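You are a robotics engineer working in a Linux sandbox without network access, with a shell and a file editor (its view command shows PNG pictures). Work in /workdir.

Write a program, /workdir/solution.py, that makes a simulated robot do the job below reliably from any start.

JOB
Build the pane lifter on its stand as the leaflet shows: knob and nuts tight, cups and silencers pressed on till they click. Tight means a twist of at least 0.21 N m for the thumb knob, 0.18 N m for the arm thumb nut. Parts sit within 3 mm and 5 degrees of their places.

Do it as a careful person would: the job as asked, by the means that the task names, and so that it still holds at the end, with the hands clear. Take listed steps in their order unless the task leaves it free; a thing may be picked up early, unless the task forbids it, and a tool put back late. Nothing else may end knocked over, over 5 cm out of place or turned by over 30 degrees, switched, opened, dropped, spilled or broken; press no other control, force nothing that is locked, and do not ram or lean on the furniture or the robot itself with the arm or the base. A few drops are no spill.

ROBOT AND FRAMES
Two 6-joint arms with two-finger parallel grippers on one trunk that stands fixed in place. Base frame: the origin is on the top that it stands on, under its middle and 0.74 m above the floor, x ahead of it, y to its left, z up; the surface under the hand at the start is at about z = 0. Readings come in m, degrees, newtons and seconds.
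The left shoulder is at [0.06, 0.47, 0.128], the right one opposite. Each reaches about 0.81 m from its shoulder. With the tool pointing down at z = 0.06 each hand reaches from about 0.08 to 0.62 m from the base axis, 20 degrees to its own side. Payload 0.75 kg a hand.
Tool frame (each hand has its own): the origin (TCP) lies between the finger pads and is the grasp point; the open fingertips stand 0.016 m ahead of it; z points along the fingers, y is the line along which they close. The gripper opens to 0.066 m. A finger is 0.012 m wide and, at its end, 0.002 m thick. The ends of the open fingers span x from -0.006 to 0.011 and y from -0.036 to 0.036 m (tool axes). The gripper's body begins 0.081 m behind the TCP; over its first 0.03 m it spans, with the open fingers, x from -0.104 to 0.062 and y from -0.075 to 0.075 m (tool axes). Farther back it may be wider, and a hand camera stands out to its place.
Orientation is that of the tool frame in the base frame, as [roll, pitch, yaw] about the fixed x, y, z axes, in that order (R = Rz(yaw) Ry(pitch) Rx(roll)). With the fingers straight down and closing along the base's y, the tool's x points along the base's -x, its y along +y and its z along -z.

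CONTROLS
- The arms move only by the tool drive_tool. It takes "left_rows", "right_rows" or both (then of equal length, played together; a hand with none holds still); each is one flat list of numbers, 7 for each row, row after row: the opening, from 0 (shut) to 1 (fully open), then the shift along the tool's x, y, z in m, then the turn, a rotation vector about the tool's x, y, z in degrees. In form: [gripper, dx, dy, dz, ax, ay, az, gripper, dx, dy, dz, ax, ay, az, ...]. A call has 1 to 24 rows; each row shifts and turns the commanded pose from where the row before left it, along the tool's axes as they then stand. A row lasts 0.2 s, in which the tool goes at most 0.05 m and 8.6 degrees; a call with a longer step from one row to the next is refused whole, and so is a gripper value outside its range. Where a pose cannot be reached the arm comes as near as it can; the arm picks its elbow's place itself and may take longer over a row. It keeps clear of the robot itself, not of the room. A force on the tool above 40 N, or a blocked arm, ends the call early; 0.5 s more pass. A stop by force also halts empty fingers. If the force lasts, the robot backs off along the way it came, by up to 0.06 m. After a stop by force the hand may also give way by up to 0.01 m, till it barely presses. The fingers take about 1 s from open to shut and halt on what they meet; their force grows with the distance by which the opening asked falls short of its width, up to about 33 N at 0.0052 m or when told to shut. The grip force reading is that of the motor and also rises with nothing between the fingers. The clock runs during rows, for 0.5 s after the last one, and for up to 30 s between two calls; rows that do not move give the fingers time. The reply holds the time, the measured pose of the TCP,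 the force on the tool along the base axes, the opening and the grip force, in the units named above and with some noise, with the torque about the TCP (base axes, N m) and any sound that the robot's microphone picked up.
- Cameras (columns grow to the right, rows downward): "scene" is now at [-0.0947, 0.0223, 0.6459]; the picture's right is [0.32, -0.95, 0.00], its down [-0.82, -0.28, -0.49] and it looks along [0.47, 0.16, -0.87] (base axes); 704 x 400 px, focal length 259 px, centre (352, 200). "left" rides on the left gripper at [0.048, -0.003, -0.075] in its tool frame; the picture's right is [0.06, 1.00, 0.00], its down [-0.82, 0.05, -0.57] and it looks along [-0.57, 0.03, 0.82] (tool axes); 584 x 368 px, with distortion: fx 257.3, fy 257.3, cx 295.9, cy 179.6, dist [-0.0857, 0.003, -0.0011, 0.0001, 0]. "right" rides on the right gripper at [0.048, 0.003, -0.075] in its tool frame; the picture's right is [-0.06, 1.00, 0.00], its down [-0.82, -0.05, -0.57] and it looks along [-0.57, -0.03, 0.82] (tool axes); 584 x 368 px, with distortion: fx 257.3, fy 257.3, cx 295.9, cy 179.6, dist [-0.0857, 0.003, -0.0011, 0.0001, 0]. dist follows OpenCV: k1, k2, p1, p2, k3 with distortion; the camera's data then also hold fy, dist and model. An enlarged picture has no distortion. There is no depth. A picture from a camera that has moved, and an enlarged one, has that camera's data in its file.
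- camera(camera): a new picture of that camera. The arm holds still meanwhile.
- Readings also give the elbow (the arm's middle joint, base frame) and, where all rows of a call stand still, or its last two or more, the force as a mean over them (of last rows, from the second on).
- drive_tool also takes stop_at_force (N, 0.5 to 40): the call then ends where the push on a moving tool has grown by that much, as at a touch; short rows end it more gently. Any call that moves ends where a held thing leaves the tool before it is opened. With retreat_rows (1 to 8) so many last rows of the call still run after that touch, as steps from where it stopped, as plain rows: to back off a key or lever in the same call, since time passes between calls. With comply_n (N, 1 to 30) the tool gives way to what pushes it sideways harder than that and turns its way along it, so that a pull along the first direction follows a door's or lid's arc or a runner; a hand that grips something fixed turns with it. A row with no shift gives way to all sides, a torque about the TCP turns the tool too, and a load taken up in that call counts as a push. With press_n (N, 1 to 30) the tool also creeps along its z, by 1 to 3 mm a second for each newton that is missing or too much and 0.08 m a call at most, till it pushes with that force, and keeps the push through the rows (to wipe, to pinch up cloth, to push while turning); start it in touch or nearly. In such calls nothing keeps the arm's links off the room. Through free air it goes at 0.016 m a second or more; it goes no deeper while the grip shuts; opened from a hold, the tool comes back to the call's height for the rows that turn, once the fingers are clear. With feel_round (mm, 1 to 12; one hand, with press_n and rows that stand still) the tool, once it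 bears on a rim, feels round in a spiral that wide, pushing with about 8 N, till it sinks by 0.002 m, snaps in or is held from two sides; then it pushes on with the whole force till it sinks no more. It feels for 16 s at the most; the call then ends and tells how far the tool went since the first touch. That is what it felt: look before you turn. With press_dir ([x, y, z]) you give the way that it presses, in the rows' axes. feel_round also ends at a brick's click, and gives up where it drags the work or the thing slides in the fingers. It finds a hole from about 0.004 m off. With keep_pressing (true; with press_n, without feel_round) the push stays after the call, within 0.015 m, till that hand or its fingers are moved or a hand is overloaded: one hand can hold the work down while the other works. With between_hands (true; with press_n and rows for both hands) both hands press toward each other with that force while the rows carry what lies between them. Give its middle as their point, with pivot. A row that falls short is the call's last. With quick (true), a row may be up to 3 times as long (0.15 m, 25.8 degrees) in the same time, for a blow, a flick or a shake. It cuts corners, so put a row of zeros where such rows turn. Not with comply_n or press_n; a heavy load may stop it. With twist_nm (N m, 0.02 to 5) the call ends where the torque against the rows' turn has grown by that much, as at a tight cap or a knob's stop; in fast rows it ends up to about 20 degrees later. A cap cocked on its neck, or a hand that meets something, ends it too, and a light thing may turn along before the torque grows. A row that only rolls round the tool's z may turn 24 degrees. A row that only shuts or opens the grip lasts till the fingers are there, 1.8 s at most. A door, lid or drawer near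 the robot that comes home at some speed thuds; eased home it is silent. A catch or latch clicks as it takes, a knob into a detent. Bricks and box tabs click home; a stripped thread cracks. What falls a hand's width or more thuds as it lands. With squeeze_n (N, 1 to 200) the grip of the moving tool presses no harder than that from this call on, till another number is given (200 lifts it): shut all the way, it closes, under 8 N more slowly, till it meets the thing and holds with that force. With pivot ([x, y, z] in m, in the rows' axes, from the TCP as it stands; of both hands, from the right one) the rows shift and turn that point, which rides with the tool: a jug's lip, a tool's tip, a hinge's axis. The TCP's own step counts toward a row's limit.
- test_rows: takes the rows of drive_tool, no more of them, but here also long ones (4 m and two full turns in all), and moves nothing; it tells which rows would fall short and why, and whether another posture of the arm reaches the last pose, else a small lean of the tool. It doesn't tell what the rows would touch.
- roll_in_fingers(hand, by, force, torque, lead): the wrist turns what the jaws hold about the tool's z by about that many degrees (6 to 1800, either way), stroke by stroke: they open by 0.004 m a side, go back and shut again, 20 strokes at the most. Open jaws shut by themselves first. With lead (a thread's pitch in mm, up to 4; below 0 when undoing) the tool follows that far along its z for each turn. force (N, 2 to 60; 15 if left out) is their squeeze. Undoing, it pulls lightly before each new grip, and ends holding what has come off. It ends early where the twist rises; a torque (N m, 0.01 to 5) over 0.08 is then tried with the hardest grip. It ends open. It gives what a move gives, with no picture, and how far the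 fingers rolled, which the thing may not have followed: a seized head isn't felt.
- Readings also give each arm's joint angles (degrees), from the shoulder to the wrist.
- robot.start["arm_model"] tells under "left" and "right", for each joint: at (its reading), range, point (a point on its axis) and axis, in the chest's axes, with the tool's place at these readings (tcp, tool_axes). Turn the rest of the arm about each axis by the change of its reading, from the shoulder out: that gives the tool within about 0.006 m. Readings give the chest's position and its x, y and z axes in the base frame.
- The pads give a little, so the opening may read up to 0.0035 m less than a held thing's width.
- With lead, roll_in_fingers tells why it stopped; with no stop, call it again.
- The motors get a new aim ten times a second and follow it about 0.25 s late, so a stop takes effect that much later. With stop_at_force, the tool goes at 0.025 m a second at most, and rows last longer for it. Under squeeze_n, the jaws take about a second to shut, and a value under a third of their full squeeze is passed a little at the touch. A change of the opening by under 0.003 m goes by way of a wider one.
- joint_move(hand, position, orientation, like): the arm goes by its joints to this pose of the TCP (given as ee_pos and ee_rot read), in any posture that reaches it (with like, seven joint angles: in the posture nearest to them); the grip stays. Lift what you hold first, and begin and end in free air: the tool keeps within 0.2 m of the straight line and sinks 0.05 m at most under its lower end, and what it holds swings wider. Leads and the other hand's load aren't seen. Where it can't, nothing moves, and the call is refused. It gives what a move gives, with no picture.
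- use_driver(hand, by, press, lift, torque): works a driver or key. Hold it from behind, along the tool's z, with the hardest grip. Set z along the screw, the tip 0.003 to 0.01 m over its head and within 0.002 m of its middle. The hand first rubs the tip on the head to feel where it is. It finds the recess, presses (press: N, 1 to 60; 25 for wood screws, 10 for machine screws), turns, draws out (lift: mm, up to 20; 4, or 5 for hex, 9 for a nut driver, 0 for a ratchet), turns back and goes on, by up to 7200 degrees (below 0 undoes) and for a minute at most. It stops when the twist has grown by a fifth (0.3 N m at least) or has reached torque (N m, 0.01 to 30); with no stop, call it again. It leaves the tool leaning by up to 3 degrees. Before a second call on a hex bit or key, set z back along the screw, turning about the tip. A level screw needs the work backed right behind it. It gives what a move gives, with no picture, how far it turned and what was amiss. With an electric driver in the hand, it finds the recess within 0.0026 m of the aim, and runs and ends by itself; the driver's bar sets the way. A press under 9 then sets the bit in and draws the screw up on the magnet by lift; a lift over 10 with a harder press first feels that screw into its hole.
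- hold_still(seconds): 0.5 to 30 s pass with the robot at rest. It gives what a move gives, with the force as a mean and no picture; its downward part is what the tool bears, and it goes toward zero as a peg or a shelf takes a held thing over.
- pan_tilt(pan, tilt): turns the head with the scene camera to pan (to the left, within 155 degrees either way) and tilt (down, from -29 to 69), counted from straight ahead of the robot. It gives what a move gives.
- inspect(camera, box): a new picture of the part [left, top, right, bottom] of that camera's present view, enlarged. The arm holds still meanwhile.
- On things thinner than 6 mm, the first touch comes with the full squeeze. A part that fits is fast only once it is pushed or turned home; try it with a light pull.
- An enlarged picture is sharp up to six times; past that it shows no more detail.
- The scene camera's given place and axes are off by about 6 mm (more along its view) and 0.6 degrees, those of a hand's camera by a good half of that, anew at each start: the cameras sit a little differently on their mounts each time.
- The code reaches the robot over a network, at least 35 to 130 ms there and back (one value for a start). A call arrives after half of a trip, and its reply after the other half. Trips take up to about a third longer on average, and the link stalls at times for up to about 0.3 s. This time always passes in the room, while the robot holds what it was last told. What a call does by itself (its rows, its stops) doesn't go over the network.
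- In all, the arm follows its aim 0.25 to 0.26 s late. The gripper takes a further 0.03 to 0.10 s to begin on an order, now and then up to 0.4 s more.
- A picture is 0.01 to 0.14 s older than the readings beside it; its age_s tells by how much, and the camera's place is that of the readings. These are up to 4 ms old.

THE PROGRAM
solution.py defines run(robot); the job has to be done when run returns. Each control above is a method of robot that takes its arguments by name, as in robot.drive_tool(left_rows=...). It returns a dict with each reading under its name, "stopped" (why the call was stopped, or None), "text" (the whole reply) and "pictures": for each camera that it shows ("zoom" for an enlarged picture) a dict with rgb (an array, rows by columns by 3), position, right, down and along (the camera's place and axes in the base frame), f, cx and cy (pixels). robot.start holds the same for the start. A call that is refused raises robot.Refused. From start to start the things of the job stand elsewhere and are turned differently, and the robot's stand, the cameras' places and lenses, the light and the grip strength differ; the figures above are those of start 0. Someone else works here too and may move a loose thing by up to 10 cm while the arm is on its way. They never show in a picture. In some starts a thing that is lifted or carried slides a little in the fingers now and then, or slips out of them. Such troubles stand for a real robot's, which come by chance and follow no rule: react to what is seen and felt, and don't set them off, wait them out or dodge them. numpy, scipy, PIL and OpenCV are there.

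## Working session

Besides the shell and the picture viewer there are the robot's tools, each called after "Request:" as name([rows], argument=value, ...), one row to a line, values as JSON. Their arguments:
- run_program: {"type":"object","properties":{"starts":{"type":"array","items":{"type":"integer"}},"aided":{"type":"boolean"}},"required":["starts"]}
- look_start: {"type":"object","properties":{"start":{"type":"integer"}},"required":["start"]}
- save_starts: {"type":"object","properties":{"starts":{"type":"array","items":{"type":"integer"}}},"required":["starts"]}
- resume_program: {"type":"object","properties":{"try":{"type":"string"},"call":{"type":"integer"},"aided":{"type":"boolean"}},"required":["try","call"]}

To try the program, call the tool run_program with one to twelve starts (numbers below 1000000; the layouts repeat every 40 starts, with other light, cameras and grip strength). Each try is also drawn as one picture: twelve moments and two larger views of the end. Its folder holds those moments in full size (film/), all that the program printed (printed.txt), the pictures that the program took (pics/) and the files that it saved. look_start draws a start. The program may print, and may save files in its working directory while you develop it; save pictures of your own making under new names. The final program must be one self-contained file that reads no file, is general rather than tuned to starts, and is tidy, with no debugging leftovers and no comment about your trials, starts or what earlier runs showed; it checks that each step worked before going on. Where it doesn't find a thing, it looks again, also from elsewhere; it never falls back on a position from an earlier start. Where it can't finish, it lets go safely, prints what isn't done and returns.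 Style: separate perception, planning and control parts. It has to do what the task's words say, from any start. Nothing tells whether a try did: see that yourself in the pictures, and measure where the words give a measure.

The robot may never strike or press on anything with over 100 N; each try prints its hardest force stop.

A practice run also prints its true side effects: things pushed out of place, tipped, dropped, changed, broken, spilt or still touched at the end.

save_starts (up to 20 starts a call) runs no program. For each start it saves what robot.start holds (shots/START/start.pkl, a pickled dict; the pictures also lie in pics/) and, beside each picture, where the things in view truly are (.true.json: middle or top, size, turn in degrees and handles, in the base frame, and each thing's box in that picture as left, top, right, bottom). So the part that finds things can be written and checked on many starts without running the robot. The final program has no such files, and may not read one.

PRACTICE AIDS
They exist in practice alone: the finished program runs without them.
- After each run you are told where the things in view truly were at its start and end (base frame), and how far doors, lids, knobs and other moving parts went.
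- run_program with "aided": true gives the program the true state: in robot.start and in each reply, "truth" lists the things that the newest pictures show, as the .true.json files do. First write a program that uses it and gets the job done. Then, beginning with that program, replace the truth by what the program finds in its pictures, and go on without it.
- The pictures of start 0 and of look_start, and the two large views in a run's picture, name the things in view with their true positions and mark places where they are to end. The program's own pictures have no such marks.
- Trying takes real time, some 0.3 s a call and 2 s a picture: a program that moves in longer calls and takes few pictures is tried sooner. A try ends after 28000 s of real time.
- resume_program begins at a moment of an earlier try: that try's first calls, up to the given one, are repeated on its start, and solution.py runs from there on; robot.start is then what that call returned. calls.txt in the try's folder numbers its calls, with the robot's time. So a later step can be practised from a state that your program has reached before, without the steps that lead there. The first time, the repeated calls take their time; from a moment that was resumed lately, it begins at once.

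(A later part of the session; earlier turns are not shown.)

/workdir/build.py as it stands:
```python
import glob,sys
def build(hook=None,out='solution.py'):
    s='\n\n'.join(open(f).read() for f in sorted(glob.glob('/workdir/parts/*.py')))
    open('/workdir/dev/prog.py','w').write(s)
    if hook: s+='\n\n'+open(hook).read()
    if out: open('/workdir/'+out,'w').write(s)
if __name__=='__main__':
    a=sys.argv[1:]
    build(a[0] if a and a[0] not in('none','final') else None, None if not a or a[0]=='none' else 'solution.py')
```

```bash
cd /workdir; cat parts/d_world.py
```

```text
# ======================================================================================
# Perception: where everything is
# ======================================================================================

class Node:
    """A frame whose pose on its parent is roughly known. The unknowns are shifts and turns along the parent's axes."""

    size = 6

    def __init__(self, parent, local):
        self.parent, self.local = parent, local

    def pose(self):
        return self.local if self.parent is None else self.parent.pose() @ self.local

    def twists(self):
        """How the frame moves, in the base frame, with each of its unknowns."""
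        return adjoint(self.pose()) @ adjoint(frame(axes=self.local[:3, :3].T))

    def spread(self, covariance):
        """The covariance of the unknowns for one that is given in the frame's own axes."""
        axes = adjoint(frame(axes=self.local[:3, :3]))
        return axes @ covariance @ axes.T

    def correct(self, step):
        self.local = frame(self.local[:3, 3] + step[:3], turn(step[3:]) @ self.local[:3, :3])


class Joints(Node):
    """An arm's joints: each truly stands off its reading by an offset, and gives way under the arm's weight."""

    size = 12

    def __init__(self, parent, linkage, readings):
        super().__init__(parent, None)
        self.linkage, self.errors = linkage, np.zeros(12)
        self.set(readings)

    def set(self, readings):
        self.readings, self.load = readings, self.linkage.weight(readings)
        self.correct(0)

    def spread(self, covariance):
        return covariance

    def hidden(self, load):
        return self.errors[:6] + self.errors[6:] * load

    def correct(self, step):
        self.errors += step
        self.local, self.points, self.axes = self.linkage.chain(self.readings + self.hidden(self.load))

    def twists(self):
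        twists = adjoint(self.parent.pose()) @ np.r_[np.cross(self.points, self.axes).T, self.axes.T]
        return np.c_[twists, twists * self.load]


class Body(Node):
    """A thing. Its state is loose, held, mounted, fixed or robot."""

    def __init__(self, kind, parent, local, state, rest="upright"):
        super().__init__(parent, local)
        self.kind, self.state, self.rest = kind, state, rest
        self.score = self.detail = 0.0      # how well it was recognised, and in how many pixels to the metre

    def middle(self):
        return apply(self.pose(), self.kind.middle)

    @property
    def grip(self):
        return self.kind.grip(self.rest)


class Estimate:
    """An extended Kalman filter over the unknowns of all nodes."""

    MODEL_ERROR = scatter(0.15, 0.15)

    def __init__(self):
        self.priors, self.spans, self.covariance = {}, {}, np.zeros((0, 0))

    def add(self, node, covariance):
        count = len(self.covariance)
        self.priors[node], self.spans[node] = covariance, slice(count, count + node.size)
        self.covariance = np.pad(self.covariance, (0, node.size))
        self.loosen(node, covariance)
        return node

    def remove(self, node):
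        span, start = self.spans.pop(node), 0
        del self.priors[node]
        self.covariance = np.delete(np.delete(self.covariance, span, 0), span, 1)
        for other in self.spans:
            self.spans[other], start = slice(start, start + other.size), start + other.size

    def loosen(self, node, covariance, keep=1.0):
        span = self.spans[node]
        self.covariance[span] *= keep
        self.covariance[:, span] *= keep
        self.covariance[span, span] += node.spread(covariance)

    def restart(self):
        """Keeps the present values, but with the first uncertainty."""
        for node, covariance in self.priors.items():
            self.loosen(node, covariance, keep=0.0)

    def expect(self, body, camera):
        """The body's pose as the camera should see it, its covariance, and its slopes by the unknowns."""
        slopes = np.zeros((6, len(self.covariance)))
        for node, sign in ((body, 1), (camera, -1)):
            while node is not None:
                slopes[:, self.spans[node]] += sign * node.twists()
                node = node.parent
        slopes = adjoint(inverse(body.pose())) @ slopes
        return inverse(camera.pose()) @ body.pose(), slopes @ self.covariance @ slopes.T + self.MODEL_ERROR, slopes

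    def update(self, body, camera, match):
        expected, covariance, slopes = self.expect(body, camera)
        prior = np.linalg.inv(covariance)
        after = np.linalg.inv(prior + match.information)
        gain = self.covariance @ slopes.T @ prior
        step = gain @ after @ (match.pull + match.information @ difference(expected, match.pose))
        goal = expected @ nudge(slopes @ step)
        for _ in range(2):
            for node, span in self.spans.items():
                node.correct(step[span])
            step = gain @ difference(inverse(camera.pose()) @ body.pose(), goal)
        self.covariance -= gain @ (covariance - after) @ gain.T
        self.covariance = (self.covariance + self.covariance.T) / 2


class Arm:
    """What is known of one arm. Joint angles are always those that the robot reads."""

    SWAY = scatter(0.35, 0.12)      # what the model of the joints leaves unexplained in any one posture

    def __init__(self, side, start, estimate):
        self.side, self.estimate = side, estimate
        self.linkage = Linkage(start["arm_model"][side], np.array(start["chest position"]))
        tool = self.read_pose(start)
        self.mount = inverse(tool) @ camera_pose(start["pictures"][side])
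        self.width = start[side + "_gripper_width"]
        self.held = None
        self.pictured = self.linkage.inverse(tool)
        errors = np.diag(np.radians([1.2, 1.2, 1, 3.3, 2.2, 2.8, 0, 0.1, 0.1, 0.15, 0.3, 0]) ** 2)
        self.base = estimate.add(Node(None, np.eye(4)), scatter(4, 0.3, self.linkage.shoulder))
        self.joints = estimate.add(Joints(self.base, self.linkage, self.pictured), errors)
        self.sway = estimate.add(Node(self.joints, np.eye(4)), self.SWAY)
        self.camera = estimate.add(Node(self.sway, self.mount), scatter(3, 0.4))
        self.fingers = estimate.add(Node(self.sway, np.eye(4)), scatter(0.8, 0.2))

    def read_pose(self, reply):
        axes = Rotation.from_euler("xyz", reply[self.side + "_ee_rot"], degrees=True).as_matrix()
        return frame(reply[self.side + "_ee_pos"], axes)

    def take(self, reply):
        joints = self.linkage.from_readings(reply[self.side + "_joint angles"])
        self.joints.set(self.linkage.refined(joints, self.read_pose(reply)))
        self.width = reply[self.side + "_gripper_width"]

    def aim(self, given_pose):
        """Makes ready for a picture of the hand's camera."""
        joints = self.linkage.inverse(given_pose @ inverse(self.mount))
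        if joints is not None and np.abs(joints - self.joints.readings).max() < 90 * DEGREE:
            self.joints.set(joints)
        keep = 0.95 * math.exp(-np.linalg.norm(self.joints.readings - self.pictured) / 0.6)
        self.estimate.loosen(self.sway, (1 - keep ** 2) * self.SWAY, keep)
        self.sway.local = nudge(keep * difference(np.eye(4), self.sway.local))
        self.pictured = self.joints.readings

    @property
    def readings(self):
        return self.joints.readings

    def finger_shape(self):
        return finger_shape(round(self.width, 4))

    def tool(self, joints=None):
        """Where the fingers truly are, now or at other joint angles."""
        if joints is None:
            return self.fingers.pose()
        true = joints + self.joints.hidden(self.linkage.weight(joints))
        return self.base.local @ self.linkage.forward(true) @ self.sway.local @ self.fingers.local

    def joints_for(self, tool):
        """The joint angles that put the fingers at a pose, or None."""
        true = self.linkage.inverse(inverse(self.base.local) @ tool @ inverse(self.sway.local @ self.fingers.local))
        return None if true is None else true - self.joints.hidden(self.linkage.weight(true))


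class World:
    """The arms, the cameras and the things, as all pictures so far show them."""

    GOOD, VERY_GOOD = 0.5, 0.65      # the least share of a thing's edges that a picture has to show; more at first
    ON_TABLE = ((60, 60, 0.1), (0.1, 0.1, 15))

    def __init__(self, start):
        self.estimate = Estimate()
        self.arms = {side: Arm(side, start, self.estimate) for side in ("left", "right")}
        self.head = self.estimate.add(Node(None, np.eye(4)), scatter(0.5, 0.05))
        self.scene = self.estimate.add(Node(self.head, np.eye(4)), scatter(np.array([6, 6, 10]), 0.7))
        self.bodies, self.history = [], []
        self.origin = self.add(Body(POLE, None, np.eye(4), "robot"), np.zeros((6, 6)))
        for arm in self.arms.values():
            self.add(Body(ARM_BASE, None, flat(*arm.linkage.shoulder[:2]), "robot"), np.zeros((6, 6)))
        self.anchor()

    def anchor(self):
        """Takes in that, however a hand is turned, its fingers lie within some millimetres of where they are read."""
        information = np.diag([1, 1, 1, 0, 0, 0]) / (7 * MM) ** 2
        for arm in self.arms.values():
            readings, side = arm.readings, np.sign(arm.linkage.shoulder[1])
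            for x, y in ((0.2, 0.2), (0.45, 0.35), (0.3, 0.0)):
                pose = frame((x, y * side, 0.05), downward(0))
                arm.joints.set(arm.linkage.inverse(pose))
                self.estimate.update(arm.fingers, self.origin, Match(pose, information))
            arm.joints.set(readings)

    def add(self, body, covariance):
        self.bodies.append(body)
        return self.estimate.add(body, covariance)

    def forget(self, body):
        for child in [other for other in self.bodies if other.parent is body]:
            self.forget(child)
        for arm in self.arms.values():
            arm.held = None if arm.held is body else arm.held
        self.bodies.remove(body)
        self.estimate.remove(body)

    def move(self, body, parent, local, state, covariance):
        """Puts a body on another parent; what was known of its place no longer counts."""
        body.parent, body.local, body.state = parent, local, state
        self.estimate.loosen(body, covariance, keep=0.0)
        for arm in self.arms.values():
            arm.held = body if parent is arm.fingers else None if arm.held is body else arm.held

    def unsettle(self, body):
        """Allows that a loose thing has been pushed a little, or lies askew."""
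        self.estimate.loosen(body, scatter(4, 7, body.kind.middle))
        body.detail = 0.0

    def turn_over(self, body):
        """Takes in that what was held to be the top of a loose part is its bottom."""
        kind = body.kind
        poses = [body.local @ turned(np.eye(4), turn(math.pi * axis), kind.middle) for axis in np.eye(3)[:2]]
        body.rest, body.local = max(((rest, pose) for rest in kind.rests for pose in poses),
                                    key=lambda way: kind.rests[way[0]][2, :3] @ way[1][2, :3])

    def let_slide(self, body, spread):
        """Allows that a held part has slid and swung a little between the fingers."""
        swing = 1 if body.kind.is_round else 3
        self.estimate.loosen(body, spread ** 2 * body.grip.scatter((1.5, 0.1, 1.5), (0.3, swing, 0.1)))

    def refind(self, view, arm):
        """Seeks a held part afar if it does not fit well where it was. A round part's tilt hardly shows, so its old
        pose is kept unless the new one fits much better."""
        body, camera = arm.held, self.aim(view.given_pose, arm)
        matcher = Matcher(view, body.kind.shape, self.screens(arm, [body]))
        near = matcher.fit(*self.estimate.expect(body, camera)[:2])
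        quality = near.quality if near else 0
        if quality > 0.85:
            return
        to_camera, point = inverse(camera.pose()) @ arm.tool(), apply(body.local, body.grip.point)
        covariance = body.grip.scatter((4, 0.3, 3), (0.8, 4, 0.4))
        slides = [0] if body.kind.is_round else [0, -16 * MM, 16 * MM]
        poses = [to_camera @ turned(shifted(body.local, body.local[:3, 0] * slide), about_y(swing * DEGREE), point)
                 for slide in slides for swing in range(-36, 37, 9)]
        for kept in (5, 2, 1):
            fits = filter(None, (matcher.fit(pose, covariance) for pose in poses))
            matches = sorted(fits, key=lambda match: -match.quality)
            poses, best = [match.pose for match in matches[:kept]], next(iter(matches), None)
        lead = 0.08 + 0.35 * (1 - quality) if body.kind.is_round else 0.04
        if best and best.quality > max(quality + lead, self.VERY_GOOD):
            self.move(body, arm.fingers, inverse(to_camera) @ best.pose, "held", covariance / 4)

    def things(self, kind=None, state=None):
        return [body for body in self.bodies if kind in (None, body.kind) and state in (None, body.state)]

    def is_complete(self):
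        return all(len(self.things(kind)) >= kind.count for kind in KINDS)

    def within_reach(self, point):
        spans = [np.linalg.norm(point[:2] - arm.linkage.shoulder[:2]) for arm in self.arms.values()]
        return min(spans) < 0.74 and point[0] > -0.2

    def aim(self, given_pose, arm):
        """The camera node for a picture of an arm's camera, or of the scene camera."""
        if arm is not None:
            arm.aim(given_pose)
            return arm.camera
        self.head.local = given_pose
        self.estimate.loosen(self.head, self.estimate.priors[self.head], keep=0.0)
        return self.scene

    def screens(self, arm, without=()):
        """What may hide anything from the camera of an arm, or from the scene camera, as (shape, pose, margin)."""
        to_camera = inverse((arm.camera if arm else self.scene).pose())
        screens = [(arm.finger_shape(), to_camera @ arm.tool(), 0.8 * MM)] if arm else []
        return screens + [(body.kind.shape, to_camera @ body.pose(), 1.0 * MM if body.state == "held" else -0.4 * MM)
                          for body in self.bodies if body not in without]

    def observe(self, view, arm=None):
        """Corrects the estimate by a picture. Returns the match of each body that it shows."""
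        camera = self.aim(view.given_pose, arm)
        found = {}
        if arm and arm.held is None and arm.width > 25 * MM:
            match = Matcher(view, arm.finger_shape()).fit(*self.estimate.expect(arm.fingers, camera)[:2])
            if match and match.quality > 0.6:
                self.estimate.update(arm.fingers, camera, match)
                found[arm.fingers] = match
        if arm and self.history is not None:
            self.lock_on(view, arm)
        for body in self.in_sight(view, arm, camera):
            matcher = Matcher(view, body.kind.shape, self.screens(arm, [body]))
            expected, covariance, _ = self.estimate.expect(body, camera)
            match = matcher.fit(expected, covariance)
            if self.is_shown(matcher, body, match):
                found[body] = match if arm else match.bearing()
                self.estimate.update(body, camera, found[body])
            elif body.state == "loose" and self.is_gone(matcher, body.kind, match, expected, covariance):
                self.forget(body)
        if self.history is not None:
            self.history.append((view.given_pose, arm, arm and arm.readings, found))
        return found

    def lock_on(self, view, arm):
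        """Lays all things on a picture at once, for as long as the hand's camera is known only roughly."""
        bodies = self.in_sight(view, arm, arm.camera)
        if len(bodies) < 2:
            return
        group = Group([(body.kind.shape, inverse(bodies[0].pose()) @ body.pose()) for body in bodies])
        matcher = Matcher(view, group, self.screens(arm, bodies))
        match = matcher.fit(*self.estimate.expect(bodies[0], arm.camera)[:2])
        if match and match.quality > 0.3:
            self.estimate.update(bodies[0], arm.camera, Match(match.pose, np.linalg.inv(scatter(3, 1))))

    def in_sight(self, view, arm, camera):
        """The bodies that are worth a fit, those that fill most of the picture first."""
        to_camera, sizes = inverse(camera.pose()), {}
        for body in self.bodies:
            points = apply(to_camera @ body.pose(), body.kind.core)
            size = body.kind.radius * view.focal / np.linalg.norm(points.mean(0)) * view.contains(points).mean()
            if body.state == "held":
                size = 1000 * (arm is not None and body is arm.held)
            if body.state != "robot" and body.kind is not LEAFLET and size > 7:
                sizes[body] = size
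        return sorted(sizes, key=lambda body: -sizes[body])

    def is_shown(self, matcher, body, match):
        """Whether a match holds. The fewer edges it has found, the more of the body's colour has to show,
        unless that is metal on its side, which mirrors the table."""
        if match is None or match.quality < (self.GOOD if self.history is None else self.VERY_GOOD):
            return False
        if body.state == "held" or body.kind.shade == METAL and body.rest in ("lying", "edge"):
            return True
        share = matcher.share(matcher.view.colours[body.kind.colour], match.pose, body.kind.core)
        return share is None or share > min(4 * (0.75 - match.quality), 0.4)

    def is_gone(self, matcher, kind, match, expected, covariance):
        """Whether the picture plainly shows bare table where a thing should be."""
        large = kind.radius * matcher.view.focal > 11 * np.linalg.norm(expected[:3, 3])
        known = np.trace(covariance[:2, :2]) < (kind.radius / 2) ** 2
        bare = (matcher.share(matcher.view.table, expected, kind.core) or 0) > 0.8
        return large and known and bare and match is not None and match.quality < 0.3

    def discover(self, view, arm=None, kinds=KINDS):
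        """Adds the things that an observed picture newly shows, and names anew the small ones that it shows better."""
        camera = arm.camera if arm else self.scene

        def detail(point):
            return view.focal / np.linalg.norm(point - camera.pose()[:3, 3])

        def is_closer(body):
            return (body.kind.is_round or body.rest != "upright") and detail(body.middle()) > 1.25 * body.detail

        def prevails(body, sighting):
            is_outdated = is_closer(body) and (sighting.kind is body.kind or sighting.score > Finder.SURE)
            return body.detail > 1.15 * detail(sighting.middle()) or body.score > sighting.score and not is_outdated

        doubtful = [body for body in self.things(state="loose") if body.score < Finder.SURE or is_closer(body)]
        complete = [kind for kind in KINDS if 0 < kind.count <= len(set(self.things(kind)) - set(doubtful))]
        finder = Finder(view, camera.pose(), self.screens(arm, doubtful), complete)
        kinds = [kind for kind in kinds if kind.count or not self.things(kind)]
        for sighting in finder.find_leaflet() if kinds == [LEAFLET] else finder.find(kinds, self.within_reach):
            kind, body = sighting.kind, None
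            rivals = [other for other in doubtful if other in self.bodies and sighting.covers(other)]
            is_unlikely = sighting.score < Finder.SURE and 0 < kind.count <= len(set(self.things(kind)) - set(rivals))
            if any(is_unlikely or prevails(other, sighting) for other in rivals):
                continue
            for other in rivals:
                if sighting.shows(other):
                    body = other
                else:
                    self.forget(other)
            if body is None:
                body = Body(kind, None, sighting.pose, "loose" if kind.count else "fixed", sighting.rest)
                self.add(body, table_scatter(kind.rests[body.rest], *self.ON_TABLE))
                match = sighting.match if arm else sighting.match.bearing()
                self.estimate.update(body, camera, match)
                if self.history is not None:
                    self.history[-1][3][body] = match
            body.score, body.detail = sighting.score, detail(sighting.middle())

    def settle(self):
        """Goes through the first pictures again, now that the arms' large errors are known."""
        for _ in range(2):
            self.estimate.restart()
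            self.anchor()
            for given_pose, arm, readings, found in self.history:
                if arm:
                    arm.joints.set(readings)
                camera = self.aim(given_pose, arm)
                for body, match in found.items():
                    if body in self.estimate.spans:
                        self.estimate.update(body, camera, match)
        self.history = None
```

```bash
cd /workdir; python3 build.py final; cp -r parts parts_044; wc -l solution.py; awk 'length>120' solution.py | wc -l; grep -n -i -E "open\(|pickle|truth|debug|TODO|start [0-9]" solution.py; tail -12 solution.py; md5sum solution.py; df -h /workdir | tail -1
```

```text
2613 solution.py
0
        self.seat(place, place.body)
        self.screw(arm, place)
        self.confirm(arm, place)


def run(robot):
    job = Job(robot)
    try:
        job.work()
    except (Unfinished, Setback) as reason:
        print(f"Stopping: {reason}")
    job.finish()
fc2f0e62f9da6b2f4433ff360c571f3e  solution.py
/dev/vda        252G  3.3G   78G   5% /
```

Request:
run_program(starts=[28,29,30,31,32,33,34,35,36,37,38,39], aided=false)

```text
start 28: the program ran to its end; ended at 1202 s after 884 calls; force stops 0; side effects: none; picture: runs/044_start28/film.png
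truly, at the start (base frame, m): main beam middle [0.292, 0.386, 0.018], turned -106.0 degrees; vacuum ejector middle [0.393, 0.574, 0.011], turned 15.0 degrees; cross arm middle [0.136, 0.319, 0.025], turned -9.0 degrees; buffer sleeve middle [0.154, 0.119, 0.012], turned 166.0 degrees; buffer sleeve middle [0.413, 0.09, 0.012], turned 102.0 degrees; cross arm middle [0.45, 0.348, 0.025], turned -158.0 degrees; buffer sleeve middle [0.368, -0.1, 0.012], turned -60.0 degrees; buffer sleeve middle [0.11, -0.159, 0.012], turned -6.0 degrees; thumb knob middle [0.422, 0.141, 0.01], turned -25.0 degrees; arm thumb nut middle [0.454, -0.047, 0.008], turned 14.0 degrees; exhaust silencer middle [0.342, -0.183, 0.016], turned 109.0 degrees; bellows suction cup middle [0.29, -0.037, 0.016], turned -150.0 degrees; bellows suction cup middle [0.436, 0.205, 0.016], turned -127.0 degrees; arm thumb nut middle [0.536, -0.142, 0.008], turned -96.0 degrees; exhaust silencer middle [0.179, -0.071, 0.016], turned 130.0 degrees; bellows suction cup middle [0.201, -0.256, 0.016], turned -123.0 degrees
truly, at the end (base frame, m): main beam middle [0.31, 0.131, 0.068], turned -90.0 degrees; vacuum ejector middle [0.31, 0.131, 0.073], turned 90.0 degrees; cross arm middle [0.309, 0.034, 0.087], turned -90.0 degrees; buffer sleeve middle [0.249, 0.228, 0.09], turned -14.0 degrees; buffer sleeve middle [0.37, 0.228, 0.09], turned 83.0 degrees; cross arm middle [0.309, 0.228, 0.087], turned 90.0 degrees; buffer sleeve middle [0.369, 0.033, 0.09], turned -180.0 degrees; buffer sleeve middle [0.25, 0.034, 0.09], turned -154.0 degrees; thumb knob middle [0.31, 0.13, 0.093], turned 28.0 degrees; arm thumb nut middle [0.31, 0.034, 0.082], turned -23.0 degrees; exhaust silencer middle [0.31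, 0.172, 0.091], turned 136.0 degrees; bellows suction cup middle [0.249, 0.227, 0.118], turned -45.0 degrees; bellows suction cup middle [0.369, 0.228, 0.118], turned -141.0 degrees; arm thumb nut middle [0.31, 0.228, 0.082], turned 175.0 degrees; exhaust silencer middle [0.31, 0.09, 0.091], turned 13.0 degrees; bellows suction cup middle [0.249, 0.034, 0.118], turned 96.0 degrees
Setback: the left arm was stopped: stopped in row 1 (left hand): the held thing left the tool; the commanded pose is now the measured one
The pane lifter is built.

start 29: the program ran to its end; ended at 1408 s after 1008 calls; force stops 0; side effects: none; picture: runs/044_start29/film.png
truly, at the start (base frame, m): main beam middle [0.203, 0.242, 0.018], turned 172.0 degrees; vacuum ejector middle [0.534, 0.412, 0.011], turned 147.0 degrees; cross arm middle [0.425, 0.183, 0.025], turned 1.0 degrees; buffer sleeve middle [0.218, 0.175, 0.012], turned 97.0 degrees; buffer sleeve middle [0.477, -0.008, 0.012], turned -4.0 degrees; cross arm middle [0.375, 0.271, 0.025], turned 177.0 degrees; buffer sleeve middle [0.236, 0.083, 0.012], turned 52.0 degrees; buffer sleeve middle [0.18, -0.029, 0.012], turned 12.0 degrees; thumb knob middle [0.266, -0.285, 0.01], turned 7.0 degrees; arm thumb nut middle [0.428, 0.071, 0.008], turned -98.0 degrees; exhaust silencer middle [0.266, -0.021, 0.016], turned -4.0 degrees; bellows suction cup middle [0.164, 0.072, 0.016], turned 34.0 degrees; bellows suction cup middle [0.221, -0.165, 0.016], turned 70.0 degrees; arm thumb nut middle [0.389, -0.03, 0.008], turned 74.0 degrees; exhaust silencer middle [0.143, -0.085, 0.016], turned -128.0 degrees; bellows suction cup middle [0.451, -0.177, 0.016], turned -115.0 degrees
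truly, at the end (base frame, m): main beam middle [0.31, 0.079, 0.068], turned 90.0 degrees; vacuum ejector middle [0.31, 0.08, 0.073], turned 90.0 degrees; cross arm middle [0.311, -0.018, 0.087], turned 90.0 degrees; buffer sleeve middle [0.251, -0.019, 0.09], turned -68.0 degrees; cross arm middle [0.309, 0.176, 0.087], turned 90.0 degrees; buffer sleeve middle [0.249, 0.175, 0.09], turned -134.0 degrees; buffer sleeve middle [0.37, 0.176, 0.09], turned 11.0 degrees; thumb knob middle [0.31, 0.08, 0.093], turned -162.0 degrees; arm thumb nut middle [0.31, 0.176, 0.082], turned -14.0 degrees; exhaust silencer middle [0.31, 0.121, 0.091], turned -93.0 degrees; bellows suction cup middle [0.369, 0.177, 0.118], turned 33.0 degrees; bellows suction cup middle [0.251, -0.018, 0.118], turned -23.0 degrees; arm thumb nut middle [0.31, -0.018, 0.082], turned 99.0 degrees; exhaust silencer middle [0.31, 0.039, 0.091], turned 23.0 degrees; bellows suction cup middle [0.371, -0.018, 0.118], turned -173.0 degrees; bellows suction cup middle [0.249, 0.176, 0.118], turned 137.0 degrees
Setback: the near left cup has not gone on straight
The pane lifter is built.

start 30: the program ran to its end; ended at 1415 s after 1050 calls; force stops 0; side effects: none; picture: runs/044_start30/film.png
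truly, at the start (base frame, m): main beam middle [0.144, 0.247, 0.018], turned 151.0 degrees; vacuum ejector middle [0.295, 0.398, 0.011], turned -94.0 degrees; cross arm middle [0.391, 0.217, 0.025], turned 16.0 degrees; buffer sleeve middle [0.161, 0.149, 0.012], turned 165.0 degrees; buffer sleeve middle [0.219, 0.04, 0.012], turned 90.0 degrees; cross arm middle [0.436, 0.369, 0.025], turned -95.0 degrees; buffer sleeve middle [0.124, 0.045, 0.012], turned -108.0 degrees; buffer sleeve middle [0.2, -0.428, 0.012], turned 6.0 degrees; thumb knob middle [0.458, -0.074, 0.01], turned 158.0 degrees; arm thumb nut middle [0.404, -0.059, 0.008], turned 11.0 degrees; exhaust silencer middle [0.227, -0.149, 0.016], turned -45.0 degrees; bellows suction cup middle [0.268, -0.21, 0.016], turned 100.0 degrees; bellows suction cup middle [0.442, 0.044, 0.016], turned 41.0 degrees; arm thumb nut middle [0.482, 0.126, 0.008], turned 0.0 degrees; exhaust silencer middle [0.306, -0.044, 0.016], turned 46.0 degrees; bellows suction cup middle [0.333, -0.098, 0.016], turned -152.0 degrees
truly, at the end (base frame, m): main beam middle [0.31, 0.08, 0.068], turned -89.0 degrees; vacuum ejector middle [0.31, 0.08, 0.073], turned 90.0 degrees; cross arm middle [0.31, -0.017, 0.087], turned 91.0 degrees; buffer sleeve middle [0.368, 0.178, 0.09], turned 166.0 degrees; buffer sleeve middle [0.248, 0.176, 0.09], turned 120.0 degrees; cross arm middle [0.308, 0.177, 0.087], turned -89.0 degrees; buffer sleeve middle [0.37, -0.016, 0.09], turned -167.0 degrees; buffer sleeve middle [0.249, -0.018, 0.09], turned 1.0 degrees; thumb knob middle [0.31, 0.08, 0.093], turned 1.0 degrees; arm thumb nut middle [0.311, -0.017, 0.082], turned 82.0 degrees; exhaust silencer middle [0.309, 0.121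, 0.091], turned -106.0 degrees; bellows suction cup middle [0.37, -0.016, 0.118], turned 41.0 degrees; bellows suction cup middle [0.368, 0.178, 0.118], turned -123.0 degrees; arm thumb nut middle [0.309, 0.177, 0.082], turned 80.0 degrees; exhaust silencer middle [0.31, 0.039, 0.091], turned 146.0 degrees; bellows suction cup middle [0.25, -0.018, 0.118], turned 135.0 degrees
Setback: the near right sleeve has not gone on straight
Setback: the near right sleeve has not gone on straight
The pane lifter is built.

start 31: the program ran to its end; ended at 1402 s after 1053 calls; force stops 0; side effects: none; picture: runs/044_start31/film.png
truly, at the start (base frame, m): main beam middle [0.298, 0.449, 0.018], turned 59.0 degrees; vacuum ejector middle [0.45, 0.172, 0.011], turned -59.0 degrees; cross arm middle [0.165, 0.142, 0.025], turned 145.0 degrees; buffer sleeve middle [0.31, -0.462, 0.012], turned 35.0 degrees; buffer sleeve middle [0.502, -0.218, 0.012], turned -116.0 degrees; cross arm middle [0.27, 0.14, 0.025], turned -21.0 degrees; buffer sleeve middle [0.312, -0.102, 0.012], turned 162.0 degrees; buffer sleeve middle [0.491, -0.376, 0.012], turned 130.0 degrees; thumb knob middle [0.325, -0.317, 0.01], turned 16.0 degrees; arm thumb nut middle [0.469, 0.03, 0.008], turned 130.0 degrees; exhaust silencer middle [0.306, -0.37, 0.016], turned -129.0 degrees; bellows suction cup middle [0.438, -0.455, 0.016], turned -130.0 degrees; bellows suction cup middle [0.477, -0.27, 0.016], turned 12.0 degrees; arm thumb nut middle [0.226, -0.04, 0.008], turned 110.0 degrees; exhaust silencer middle [0.454, -0.162, 0.016], turned 161.0 degrees; bellows suction cup middle [0.269, -0.21, 0.016], turned -75.0 degrees
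truly, at the end (base frame, m): main beam middle [0.36, 0.03, 0.068], turned -90.0 degrees; vacuum ejector middle [0.36, 0.03, 0.073], turned 90.0 degrees; cross arm middle [0.36, -0.068, 0.087], turned -90.0 degrees; buffer sleeve middle [0.418, 0.128, 0.09], turned 37.0 degrees; buffer sleeve middle [0.42, -0.067, 0.09], turned 156.0 degrees; cross arm middle [0.358, 0.127, 0.087], turned -89.0 degrees; buffer sleeve middle [0.3, -0.067, 0.09], turned 90.0 degrees; buffer sleeve middle [0.298, 0.126, 0.09], turned -3.0 degrees; thumb knob middle [0.36, 0.03, 0.093], turned 96.0 degrees; arm thumb nut middle [0.36, -0.067, 0.082], turned 20.0 degrees; exhaust silencer middle [0.36, 0.071, 0.091], turned 126.0 degrees; bellows suction cup middle [0.418, 0.128, 0.118], turned 48.0 degrees; bellows suction cup middle [0.298, 0.126, 0.118], turned -106.0 degrees; arm thumb nut middle [0.359, 0.127, 0.082], turned -166.0 degrees; exhaust silencer middle [0.36, -0.011, 0.091], turned 56.0 degrees; bellows suction cup middle [0.3, -0.068, 0.118], turned 106.0 degrees
Setback: the ejector is not as it was seen
Setback: the right arm was stopped: stopped (right hand): the held thing left the tool; the commanded pose is now the measured one
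The pane lifter is built.

start 32: the program ran to its end; ended at 1478 s after 1104 calls; force stops 0; side effects: none; picture: runs/044_start32/film.png
truly, at the start (base frame, m): main beam middle [0.205, 0.234, 0.018], turned -160.0 degrees; vacuum ejector middle [0.54, 0.388, 0.011], turned 17.0 degrees; cross arm middle [0.231, 0.117, 0.025], turned -73.0 degrees; buffer sleeve middle [0.492, -0.212, 0.012], turned 34.0 degrees; buffer sleeve middle [0.482, -0.33, 0.012], turned 30.0 degrees; cross arm middle [0.502, 0.235, 0.025], turned 94.0 degrees; buffer sleeve middle [0.277, -0.07, 0.012], turned -34.0 degrees; buffer sleeve middle [0.354, -0.412, 0.012], turned 67.0 degrees; thumb knob middle [0.528, -0.497, 0.01], turned 73.0 degrees; arm thumb nut middle [0.227, -0.047, 0.008], turned 152.0 degrees; exhaust silencer middle [0.098, -0.33, 0.016], turned -35.0 degrees; bellows suction cup middle [0.484, -0.049, 0.016], turned -171.0 degrees; bellows suction cup middle [0.165, -0.035, 0.016], turned 115.0 degrees; arm thumb nut middle [0.417, -0.247, 0.008], turned 115.0 degrees; exhaust silencer middle [0.239, -0.363, 0.016], turned 48.0 degrees; bellows suction cup middle [0.219, -0.164, 0.016], turned -148.0 degrees
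truly, at the end (base frame, m): main beam middle [0.36, -0.07, 0.068], turned 90.0 degrees; vacuum ejector middle [0.361, -0.07, 0.073], turned -90.0 degrees; cross arm middle [0.36, -0.168, 0.087], turned 89.0 degrees; buffer sleeve middle [0.299, -0.166, 0.09], turned -146.0 degrees; buffer sleeve middle [0.42, -0.168, 0.09], turned 29.0 degrees; cross arm middle [0.361, 0.026, 0.087], turned 90.0 degrees; buffer sleeve middle [0.422, 0.026, 0.09], turned -110.0 degrees; buffer sleeve middle [0.302, 0.027, 0.09], turned -109.0 degrees; thumb knob middle [0.36, -0.07, 0.093], turned -99.0 degrees; arm thumb nut middle [0.361, 0.027, 0.082], turned -142.0 degrees; exhaust silencer middle [0.36, -0.111, 0.091], turned 159.0 degrees; bellows suction cup middle [0.3, -0.167, 0.118], turned 103.0 degrees; bellows suction cup middle [0.421, 0.026, 0.118], turned -140.0 degrees; arm thumb nut middle [0.36, -0.167, 0.082], turned -113.0 degrees; exhaust silencer middle [0.361, -0.029, 0.091], turned 138.0 degrees; bellows suction cup middle [0.42, -0.168, 0.118], turned -149.0 degrees
Setback: the left arm was stopped: stopped in row 3 (left hand): the held thing left the tool; the commanded pose is now the measured one
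The pane lifter is built.

start 33: the program ran to its end; ended at 1157 s after 883 calls; force stops 0; side effects: none; picture: runs/044_start33/film.png
truly, at the start (base frame, m): main beam middle [0.245, 0.237, 0.018], turned 131.0 degrees; vacuum ejector middle [0.554, 0.296, 0.011], turned -158.0 degrees; cross arm middle [0.41, 0.183, 0.025], turned 148.0 degrees; buffer sleeve middle [0.217, -0.037, 0.012], turned 74.0 degrees; buffer sleeve middle [0.377, -0.159, 0.012], turned -55.0 degrees; cross arm middle [0.422, 0.428, 0.025], turned -79.0 degrees; buffer sleeve middle [0.495, -0.574, 0.012], turned -132.0 degrees; buffer sleeve middle [0.484, -0.345, 0.012], turned 74.0 degrees; thumb knob middle [0.523, -0.174, 0.01], turned 74.0 degrees; arm thumb nut middle [0.513, 0.129, 0.008], turned 38.0 degrees; exhaust silencer middle [0.204, -0.381, 0.016], turned -15.0 degrees; bellows suction cup middle [0.382, -0.426, 0.016], turned 164.0 degrees; bellows suction cup middle [0.648, -0.297, 0.016], turned 118.0 degrees; arm thumb nut middle [0.297, -0.138, 0.008], turned 10.0 degrees; exhaust silencer middle [0.542, -0.432, 0.016], turned -4.0 degrees; bellows suction cup middle [0.225, -0.292, 0.016], turned 169.0 degrees
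truly, at the end (base frame, m): main beam middle [0.41, -0.02, 0.068], turned -90.0 degrees; vacuum ejector middle [0.41, -0.02, 0.073], turned 90.0 degrees; cross arm middle [0.409, -0.117, 0.087], turned 90.0 degrees; buffer sleeve middle [0.469, 0.077, 0.09], turned 163.0 degrees; buffer sleeve middle [0.348, -0.117, 0.09], turned -145.0 degrees; cross arm middle [0.41, 0.077, 0.087], turned 90.0 degrees; buffer sleeve middle [0.35, 0.077, 0.09], turned 96.0 degrees; buffer sleeve middle [0.469, -0.117, 0.09], turned -46.0 degrees; thumb knob middle [0.41, -0.02, 0.093], turned -140.0 degrees; arm thumb nut middle [0.41, 0.077, 0.082], turned -73.0 degrees; exhaust silencer middle [0.41, -0.061, 0.091], turned -136.0 degrees; bellows suction cup middle [0.469, -0.118, 0.118], turned 93.0 degrees; bellows suction cup middle [0.35, 0.077, 0.118], turned 94.0 degrees; arm thumb nut middle [0.41, -0.117, 0.082], turned 172.0 degrees; exhaust silencer middle [0.41, 0.021, 0.091], turned -111.0 degrees; bellows suction cup middle [0.349, -0.117, 0.118], turned -12.0 degrees
The pane lifter is built.

start 34: the program ran to its end; ended at 1328 s after 1001 calls; force stops 0; side effects: none; picture: runs/044_start34/film.png
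truly, at the start (base frame, m): main beam middle [0.439, 0.42, 0.018], turned -177.0 degrees; vacuum ejector middle [0.231, 0.377, 0.011], turned -29.0 degrees; cross arm middle [0.379, 0.266, 0.025], turned -73.0 degrees; buffer sleeve middle [0.529, 0.152, 0.012], turned 120.0 degrees; buffer sleeve middle [0.502, -0.039, 0.012], turned -11.0 degrees; cross arm middle [0.312, 0.621, 0.025], turned -134.0 degrees; buffer sleeve middle [0.281, -0.336, 0.012], turned -96.0 degrees; buffer sleeve middle [0.306, -0.276, 0.012], turned 90.0 degrees; thumb knob middle [0.233, -0.126, 0.01], turned 103.0 degrees; arm thumb nut middle [0.404, -0.065, 0.008], turned 167.0 degrees; exhaust silencer middle [0.185, -0.142, 0.016], turned 59.0 degrees; bellows suction cup middle [0.301, -0.084, 0.016], turned 28.0 degrees; bellows suction cup middle [0.505, -0.338, 0.016], turned 7.0 degrees; arm thumb nut middle [0.364, -0.186, 0.008], turned 46.0 degrees; exhaust silencer middle [0.358, -0.112, 0.016], turned 32.0 degrees; bellows suction cup middle [0.261, -0.001, 0.016], turned -6.0 degrees
truly, at the end (base frame, m): main beam middle [0.359, 0.13, 0.068], turned -90.0 degrees; vacuum ejector middle [0.359, 0.13, 0.073], turned -90.0 degrees; cross arm middle [0.359, 0.033, 0.087], turned 90.0 degrees; buffer sleeve middle [0.418, 0.228, 0.09], turned -42.0 degrees; buffer sleeve middle [0.3, 0.032, 0.09], turned -21.0 degrees; cross arm middle [0.358, 0.227, 0.087], turned 90.0 degrees; buffer sleeve middle [0.298, 0.227, 0.09], turned 78.0 degrees; buffer sleeve middle [0.42, 0.033, 0.09], turned 13.0 degrees; thumb knob middle [0.36, 0.13, 0.093], turned 14.0 degrees; arm thumb nut middle [0.359, 0.033, 0.082], turned -110.0 degrees; exhaust silencer middle [0.359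, 0.171, 0.091], turned 75.0 degrees; bellows suction cup middle [0.418, 0.228, 0.118], turned -102.0 degrees; bellows suction cup middle [0.419, 0.033, 0.118], turned -84.0 degrees; arm thumb nut middle [0.359, 0.227, 0.082], turned 135.0 degrees; exhaust silencer middle [0.359, 0.089, 0.091], turned -74.0 degrees; bellows suction cup middle [0.298, 0.227, 0.118], turned 144.0 degrees
The pane lifter is built.

start 35: the program ran to its end; ended at 1486 s after 1099 calls; force stops 0; side effects: none; picture: runs/044_start35/film.png
truly, at the start (base frame, m): main beam middle [0.122, 0.196, 0.018], turned 8.0 degrees; vacuum ejector middle [0.449, 0.415, 0.011], turned 135.0 degrees; cross arm middle [0.416, 0.176, 0.025], turned -96.0 degrees; buffer sleeve middle [0.57, -0.02, 0.012], turned 61.0 degrees; buffer sleeve middle [0.32, -0.23, 0.012], turned -2.0 degrees; cross arm middle [0.427, 0.281, 0.025], turned 149.0 degrees; buffer sleeve middle [0.308, -0.172, 0.012], turned -123.0 degrees; buffer sleeve middle [0.409, -0.024, 0.012], turned -171.0 degrees; thumb knob middle [0.311, 0.07, 0.01], turned -1.0 degrees; arm thumb nut middle [0.523, -0.001, 0.008], turned -35.0 degrees; exhaust silencer middle [0.159, 0.079, 0.016], turned -140.0 degrees; bellows suction cup middle [0.468, -0.063, 0.016], turned -123.0 degrees; bellows suction cup middle [0.555, -0.405, 0.016], turned -82.0 degrees; arm thumb nut middle [0.562, 0.087, 0.008], turned -23.0 degrees; exhaust silencer middle [0.396, -0.268, 0.016], turned -71.0 degrees; bellows suction cup middle [0.132, -0.019, 0.016], turned 179.0 degrees
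truly, at the end (base frame, m): main beam middle [0.41, 0.08, 0.068], turned 90.0 degrees; vacuum ejector middle [0.41, 0.08, 0.073], turned -90.0 degrees; cross arm middle [0.41, 0.177, 0.087], turned 90.0 degrees; buffer sleeve middle [0.35, -0.017, 0.09], turned 30.0 degrees; buffer sleeve middle [0.35, 0.176, 0.09], turned -1.0 degrees; cross arm middle [0.41, -0.018, 0.087], turned -90.0 degrees; buffer sleeve middle [0.47, 0.176, 0.09], turned 160.0 degrees; buffer sleeve middle [0.47, -0.017, 0.09], turned -111.0 degrees; thumb knob middle [0.41, 0.08, 0.093], turned 86.0 degrees; arm thumb nut middle [0.411, 0.177, 0.082], turned -142.0 degrees; exhaust silencer middle [0.41, 0.121, 0.091], turned -50.0 degrees; bellows suction cup middle [0.35, -0.018, 0.118], turned 162.0 degrees; bellows suction cup middle [0.35, 0.176, 0.118], turned -78.0 degrees; arm thumb nut middle [0.41, -0.017, 0.082], turned 5.0 degrees; exhaust silencer middle [0.41, 0.039, 0.091], turned 169.0 degrees; bellows suction cup middle [0.47, 0.177, 0.118], turned 134.0 degrees
Setback: the thumb nut is not as it was seen
The pane lifter is built.

start 36: the program ran to its end; ended at 1239 s after 940 calls; force stops 0; side effects: none; picture: runs/044_start36/film.png
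truly, at the start (base frame, m): main beam middle [0.099, 0.233, 0.018], turned 91.0 degrees; vacuum ejector middle [0.347, 0.342, 0.011], turned 95.0 degrees; cross arm middle [0.463, 0.348, 0.025], turned -35.0 degrees; buffer sleeve middle [0.206, 0.175, 0.012], turned 175.0 degrees; buffer sleeve middle [0.273, -0.117, 0.012], turned 103.0 degrees; cross arm middle [0.285, 0.591, 0.025], turned 113.0 degrees; buffer sleeve middle [0.35, -0.286, 0.012], turned -65.0 degrees; buffer sleeve middle [0.342, -0.42, 0.012], turned 39.0 degrees; thumb knob middle [0.141, 0.05, 0.01], turned 77.0 degrees; arm thumb nut middle [0.247, -0.008, 0.008], turned -125.0 degrees; exhaust silencer middle [0.407, -0.341, 0.016], turned 102.0 degrees; bellows suction cup middle [0.42, -0.014, 0.016], turned 79.0 degrees; bellows suction cup middle [0.531, -0.269, 0.016], turned 166.0 degrees; arm thumb nut middle [0.145, -0.086, 0.008], turned -165.0 degrees; exhaust silencer middle [0.476, -0.24, 0.008], turned -91.0 degrees; bellows suction cup middle [0.146, -0.266, 0.016], turned -35.0 degrees
truly, at the end (base frame, m): main beam middle [0.36, 0.131, 0.068], turned -90.0 degrees; vacuum ejector middle [0.36, 0.131, 0.073], turned 90.0 degrees; cross arm middle [0.36, 0.034, 0.087], turned -90.0 degrees; buffer sleeve middle [0.42, 0.228, 0.09], turned 178.0 degrees; buffer sleeve middle [0.3, 0.228, 0.09], turned 147.0 degrees; cross arm middle [0.36, 0.228, 0.087], turned 90.0 degrees; buffer sleeve middle [0.299, 0.034, 0.09], turned 130.0 degrees; buffer sleeve middle [0.42, 0.033, 0.09], turned -50.0 degrees; thumb knob middle [0.36, 0.13, 0.093], turned 158.0 degrees; arm thumb nut middle [0.36, 0.034, 0.082], turned -43.0 degrees; exhaust silencer middle [0.36, 0.172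, 0.091], turned 117.0 degrees; bellows suction cup middle [0.3, 0.034, 0.118], turned -5.0 degrees; bellows suction cup middle [0.42, 0.228, 0.118], turned -15.0 degrees; arm thumb nut middle [0.36, 0.228, 0.082], turned 172.0 degrees; exhaust silencer middle [0.36, 0.09, 0.091], turned -175.0 degrees; bellows suction cup middle [0.3, 0.228, 0.118], turned -29.0 degrees
The pane lifter is built.

start 37: the program ran to its end; ended at 1420 s after 1055 calls; force stops 0; side effects: none; picture: runs/044_start37/film.png
truly, at the start (base frame, m): main beam middle [0.152, 0.118, 0.018], turned 79.0 degrees; vacuum ejector middle [0.432, 0.095, 0.011], turned -107.0 degrees; cross arm middle [0.501, 0.467, 0.025], turned -142.0 degrees; buffer sleeve middle [0.142, -0.238, 0.012], turned -178.0 degrees; buffer sleeve middle [0.252, -0.317, 0.012], turned -144.0 degrees; cross arm middle [0.31, 0.318, 0.025], turned -160.0 degrees; buffer sleeve middle [0.241, -0.029, 0.012], turned -137.0 degrees; buffer sleeve middle [0.338, -0.036, 0.012], turned 43.0 degrees; thumb knob middle [0.092, -0.065, 0.01], turned -150.0 degrees; arm thumb nut middle [0.3, -0.168, 0.008], turned -180.0 degrees; exhaust silencer middle [0.244, -0.171, 0.016], turned -130.0 degrees; bellows suction cup middle [0.189, -0.089, 0.016], turned 36.0 degrees; bellows suction cup middle [0.282, 0.179, 0.016], turned -133.0 degrees; arm thumb nut middle [0.302, -0.341, 0.008], turned -77.0 degrees; exhaust silencer middle [0.43, -0.338, 0.016], turned -40.0 degrees; bellows suction cup middle [0.397, -0.115, 0.016], turned -129.0 degrees
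truly, at the end (base frame, m): main beam middle [0.309, 0.081, 0.068], turned 90.0 degrees; vacuum ejector middle [0.309, 0.081, 0.073], turned -90.0 degrees; cross arm middle [0.309, 0.178, 0.087], turned 90.0 degrees; buffer sleeve middle [0.249, -0.017, 0.09], turned 2.0 degrees; buffer sleeve middle [0.369, -0.016, 0.09], turned 155.0 degrees; cross arm middle [0.309, -0.016, 0.087], turned -90.0 degrees; buffer sleeve middle [0.369, 0.178, 0.09], turned 42.0 degrees; buffer sleeve middle [0.249, 0.177, 0.09], turned -2.0 degrees; thumb knob middle [0.31, 0.08, 0.093], turned -8.0 degrees; arm thumb nut middle [0.31, -0.016, 0.082], turned 13.0 degrees; exhaust silencer middle [0.309, 0.122, 0.091], turned -174.0 degrees; bellows suction cup middle [0.249, 0.177, 0.118], turned 133.0 degrees; bellows suction cup middle [0.369, 0.178, 0.118], turned -27.0 degrees; arm thumb nut middle [0.309, 0.178, 0.082], turned 12.0 degrees; exhaust silencer middle [0.31, 0.04, 0.091], turned -130.0 degrees; bellows suction cup middle [0.249, -0.017, 0.118], turned -9.0 degrees
Setback: the ejector is not as it was seen
The label of the ejector could not be read
Setback: the ejector is not as it was seen
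Setback: the left arm was stopped: stopped in row 3 (left hand): the held thing left the tool; the commanded pose is now the measured one
The pane lifter is built.

start 38: the program ran to its end; ended at 1317 s after 962 calls; force stops 0; side effects: none; picture: runs/044_start38/film.png
truly, at the start (base frame, m): main beam middle [0.226, 0.434, 0.018], turned -108.0 degrees; vacuum ejector middle [0.368, 0.391, 0.011], turned -30.0 degrees; cross arm middle [0.393, 0.248, 0.025], turned 70.0 degrees; buffer sleeve middle [0.177, 0.017, 0.012], turned -55.0 degrees; buffer sleeve middle [0.365, -0.15, 0.012], turned -153.0 degrees; cross arm middle [0.456, 0.533, 0.025], turned -156.0 degrees; buffer sleeve middle [0.161, 0.13, 0.012], turned 48.0 degrees; buffer sleeve middle [0.42, -0.11, 0.012], turned -27.0 degrees; thumb knob middle [0.204, -0.297, 0.01], turned 156.0 degrees; arm thumb nut middle [0.285, -0.156, 0.008], turned -8.0 degrees; exhaust silencer middle [0.162, -0.147, 0.016], turned 18.0 degrees; bellows suction cup middle [0.344, -0.089, 0.016], turned -150.0 degrees; bellows suction cup middle [0.308, 0.007, 0.016], turned -57.0 degrees; arm thumb nut middle [0.231, 0.273, 0.008], turned -114.0 degrees; exhaust silencer middle [0.264, -0.224, 0.016], turned 144.0 degrees; bellows suction cup middle [0.325, -0.405, 0.016], turned -140.0 degrees
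truly, at the end (base frame, m): main beam middle [0.31, 0.13, 0.068], turned -90.0 degrees; vacuum ejector middle [0.31, 0.13, 0.073], turned 90.0 degrees; cross arm middle [0.31, 0.032, 0.087], turned -90.0 degrees; buffer sleeve middle [0.249, 0.225, 0.09], turned 125.0 degrees; buffer sleeve middle [0.37, 0.033, 0.09], turned 104.0 degrees; cross arm middle [0.309, 0.227, 0.087], turned 91.0 degrees; buffer sleeve middle [0.369, 0.227, 0.09], turned 46.0 degrees; buffer sleeve middle [0.249, 0.032, 0.09], turned -157.0 degrees; thumb knob middle [0.31, 0.13, 0.093], turned 56.0 degrees; arm thumb nut middle [0.309, 0.033, 0.082], turned -151.0 degrees; exhaust silencer middle [0.31, 0.171, 0.091], turned 6.0 degrees; bellows suction cup middle [0.249, 0.226, 0.118], turned -105.0 degrees; bellows suction cup middle [0.25, 0.032, 0.118], turned -26.0 degrees; arm thumb nut middle [0.31, 0.227, 0.082], turned 43.0 degrees; exhaust silencer middle [0.311, 0.089, 0.091], turned 39.0 degrees; bellows suction cup middle [0.37, 0.033, 0.118], turned 120.0 degrees
The pane lifter is built.

start 39: the program ran to its end; ended at 1118 s after 828 calls; force stops 0; side effects: none; picture: runs/044_start39/film.png
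truly, at the start (base frame, m): main beam middle [0.256, 0.508, 0.018], turned 143.0 degrees; vacuum ejector middle [0.431, 0.463, 0.011], turned 106.0 degrees; cross arm middle [0.461, 0.299, 0.025], turned 9.0 degrees; buffer sleeve middle [0.431, -0.094, 0.012], turned 5.0 degrees; buffer sleeve middle [0.174, 0.09, 0.012], turned -58.0 degrees; cross arm middle [0.19, 0.314, 0.025], turned -165.0 degrees; buffer sleeve middle [0.241, -0.157, 0.012], turned -17.0 degrees; buffer sleeve middle [0.126, -0.169, 0.012], turned 155.0 degrees; thumb knob middle [0.194, 0.021, 0.01], turned -155.0 degrees; arm thumb nut middle [0.414, 0.121, 0.008], turned 82.0 degrees; exhaust silencer middle [0.492, -0.294, 0.016], turned -26.0 degrees; bellows suction cup middle [0.248, 0.171, 0.016], turned -134.0 degrees; bellows suction cup middle [0.367, -0.427, 0.016], turned 164.0 degrees; arm thumb nut middle [0.38, 0.225, 0.008], turned 157.0 degrees; exhaust silencer middle [0.284, -0.115, 0.016], turned -43.0 degrees; bellows suction cup middle [0.344, -0.149, 0.016], turned 119.0 degrees
truly, at the end (base frame, m): main beam middle [0.309, 0.081, 0.068], turned -90.0 degrees; vacuum ejector middle [0.309, 0.081, 0.073], turned -90.0 degrees; cross arm middle [0.309, 0.178, 0.087], turned -90.0 degrees; buffer sleeve middle [0.37, -0.015, 0.09], turned 109.0 degrees; buffer sleeve middle [0.369, 0.178, 0.09], turned -58.0 degrees; cross arm middle [0.31, -0.016, 0.087], turned 90.0 degrees; buffer sleeve middle [0.249, 0.177, 0.09], turned 43.0 degrees; buffer sleeve middle [0.25, -0.017, 0.09], turned -16.0 degrees; thumb knob middle [0.31, 0.08, 0.093], turned -76.0 degrees; arm thumb nut middle [0.31, -0.016, 0.082], turned 50.0 degrees; exhaust silencer middle [0.309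, 0.04, 0.091], turned -114.0 degrees; bellows suction cup middle [0.369, 0.178, 0.118], turned 105.0 degrees; bellows suction cup middle [0.37, -0.016, 0.118], turned 113.0 degrees; arm thumb nut middle [0.309, 0.178, 0.082], turned -21.0 degrees; exhaust silencer middle [0.309, 0.122, 0.091], turned -12.0 degrees; bellows suction cup middle [0.25, -0.016, 0.118], turned -59.0 degrees
The pane lifter is built.
```

```bash
cd /workdir/runs; ls 044_start28 044_start28/film; head -c 1500 044_start28/calls.txt; echo; grep -n -i "twist" 044_start28/calls.txt | head -5 | cut -c1-400; ls 044_start28/pics | wc -l; ls 044_start28/pics | tail -4
```

```text
044_start28:
calls.txt
film
film.png
pics
printed.txt
solution.py

044_start28/film:
00_0s.png
01_40s.png
02_92s.png
03_127s.png
04_205s.png
05_286s.png
06_425s.png
07_600s.png
08_748s.png
09_868s.png
10_1070s.png
11_1202s.png
1 0.8 s joint_move
2 3.8 s drive_tool
3 4.7 s joint_move
4 8.7 s drive_tool
5 9.9 s pan_tilt
6 10.0 s camera
7 10.6 s inspect
8 10.9 s inspect
9 11.4 s inspect
10 11.6 s inspect
11 11.9 s inspect
12 12.2 s inspect
13 17.8 s drive_tool
14 17.9 s camera
15 22.6 s drive_tool
16 22.7 s camera
17 28.4 s drive_tool
18 30.3 s drive_tool
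19 30.4 s camera
20 33.9 s drive_tool
21 34.0 s camera
22 39.7 s drive_tool
23 40.5 s drive_tool
24 40.6 s camera
25 43.3 s drive_tool
26 46.8 s drive_tool
27 46.9 s camera
28 51.5 s drive_tool
29 51.6 s camera
30 57.4 s drive_tool
31 59.4 s drive_tool
32 59.5 s camera
33 62.9 s drive_tool
34 63.0 s camera
35 68.6 s drive_tool
36 69.4 s drive_tool
37 69.5 s camera
38 76.1 s drive_tool
39 76.2 s camera
40 77.2 s joint_move
41 78.1 s joint_move
42 78.9 s joint_move
43 79.0 s camera
44 80.0 s joint_move
45 80.8 s joint_move
46 81.8 s drive_tool
47 83.1 s drive_tool
48 86.8 s drive_tool
49 86.9 s camera
50 87.9 s joint_move
51 88.8 s joint_move
52 89.6 s joint_move
53 89.8 s camera
54 90.7 s joint_move
55 91.5 s joint_move
56 92.4 s joint_move
57 93.2 s joint_move
58 94.1 s joint_move
59 94.9 s joint_move
60 95.8 s joint_move
61 96.6 s joint_move
62 97.4 s joint_move
63 98.2 s joint_move
64 99.1 s joint_move
65 99.9 s joint_move
66 100.8 s joint_move
67 100.9 s camera
68 101.8 s joint_move
69 102.7 s joint_move
70 103.5 s joint_move
71 104.3 s joint_move
72 105.2 s joint_move
73 106.0 s joint_move
74 106.8 s joint_move
75 107.7 s joint_move
76 108.5 s jo
308
925_right.json
925_right.png
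939_right.json
939_right.png
```

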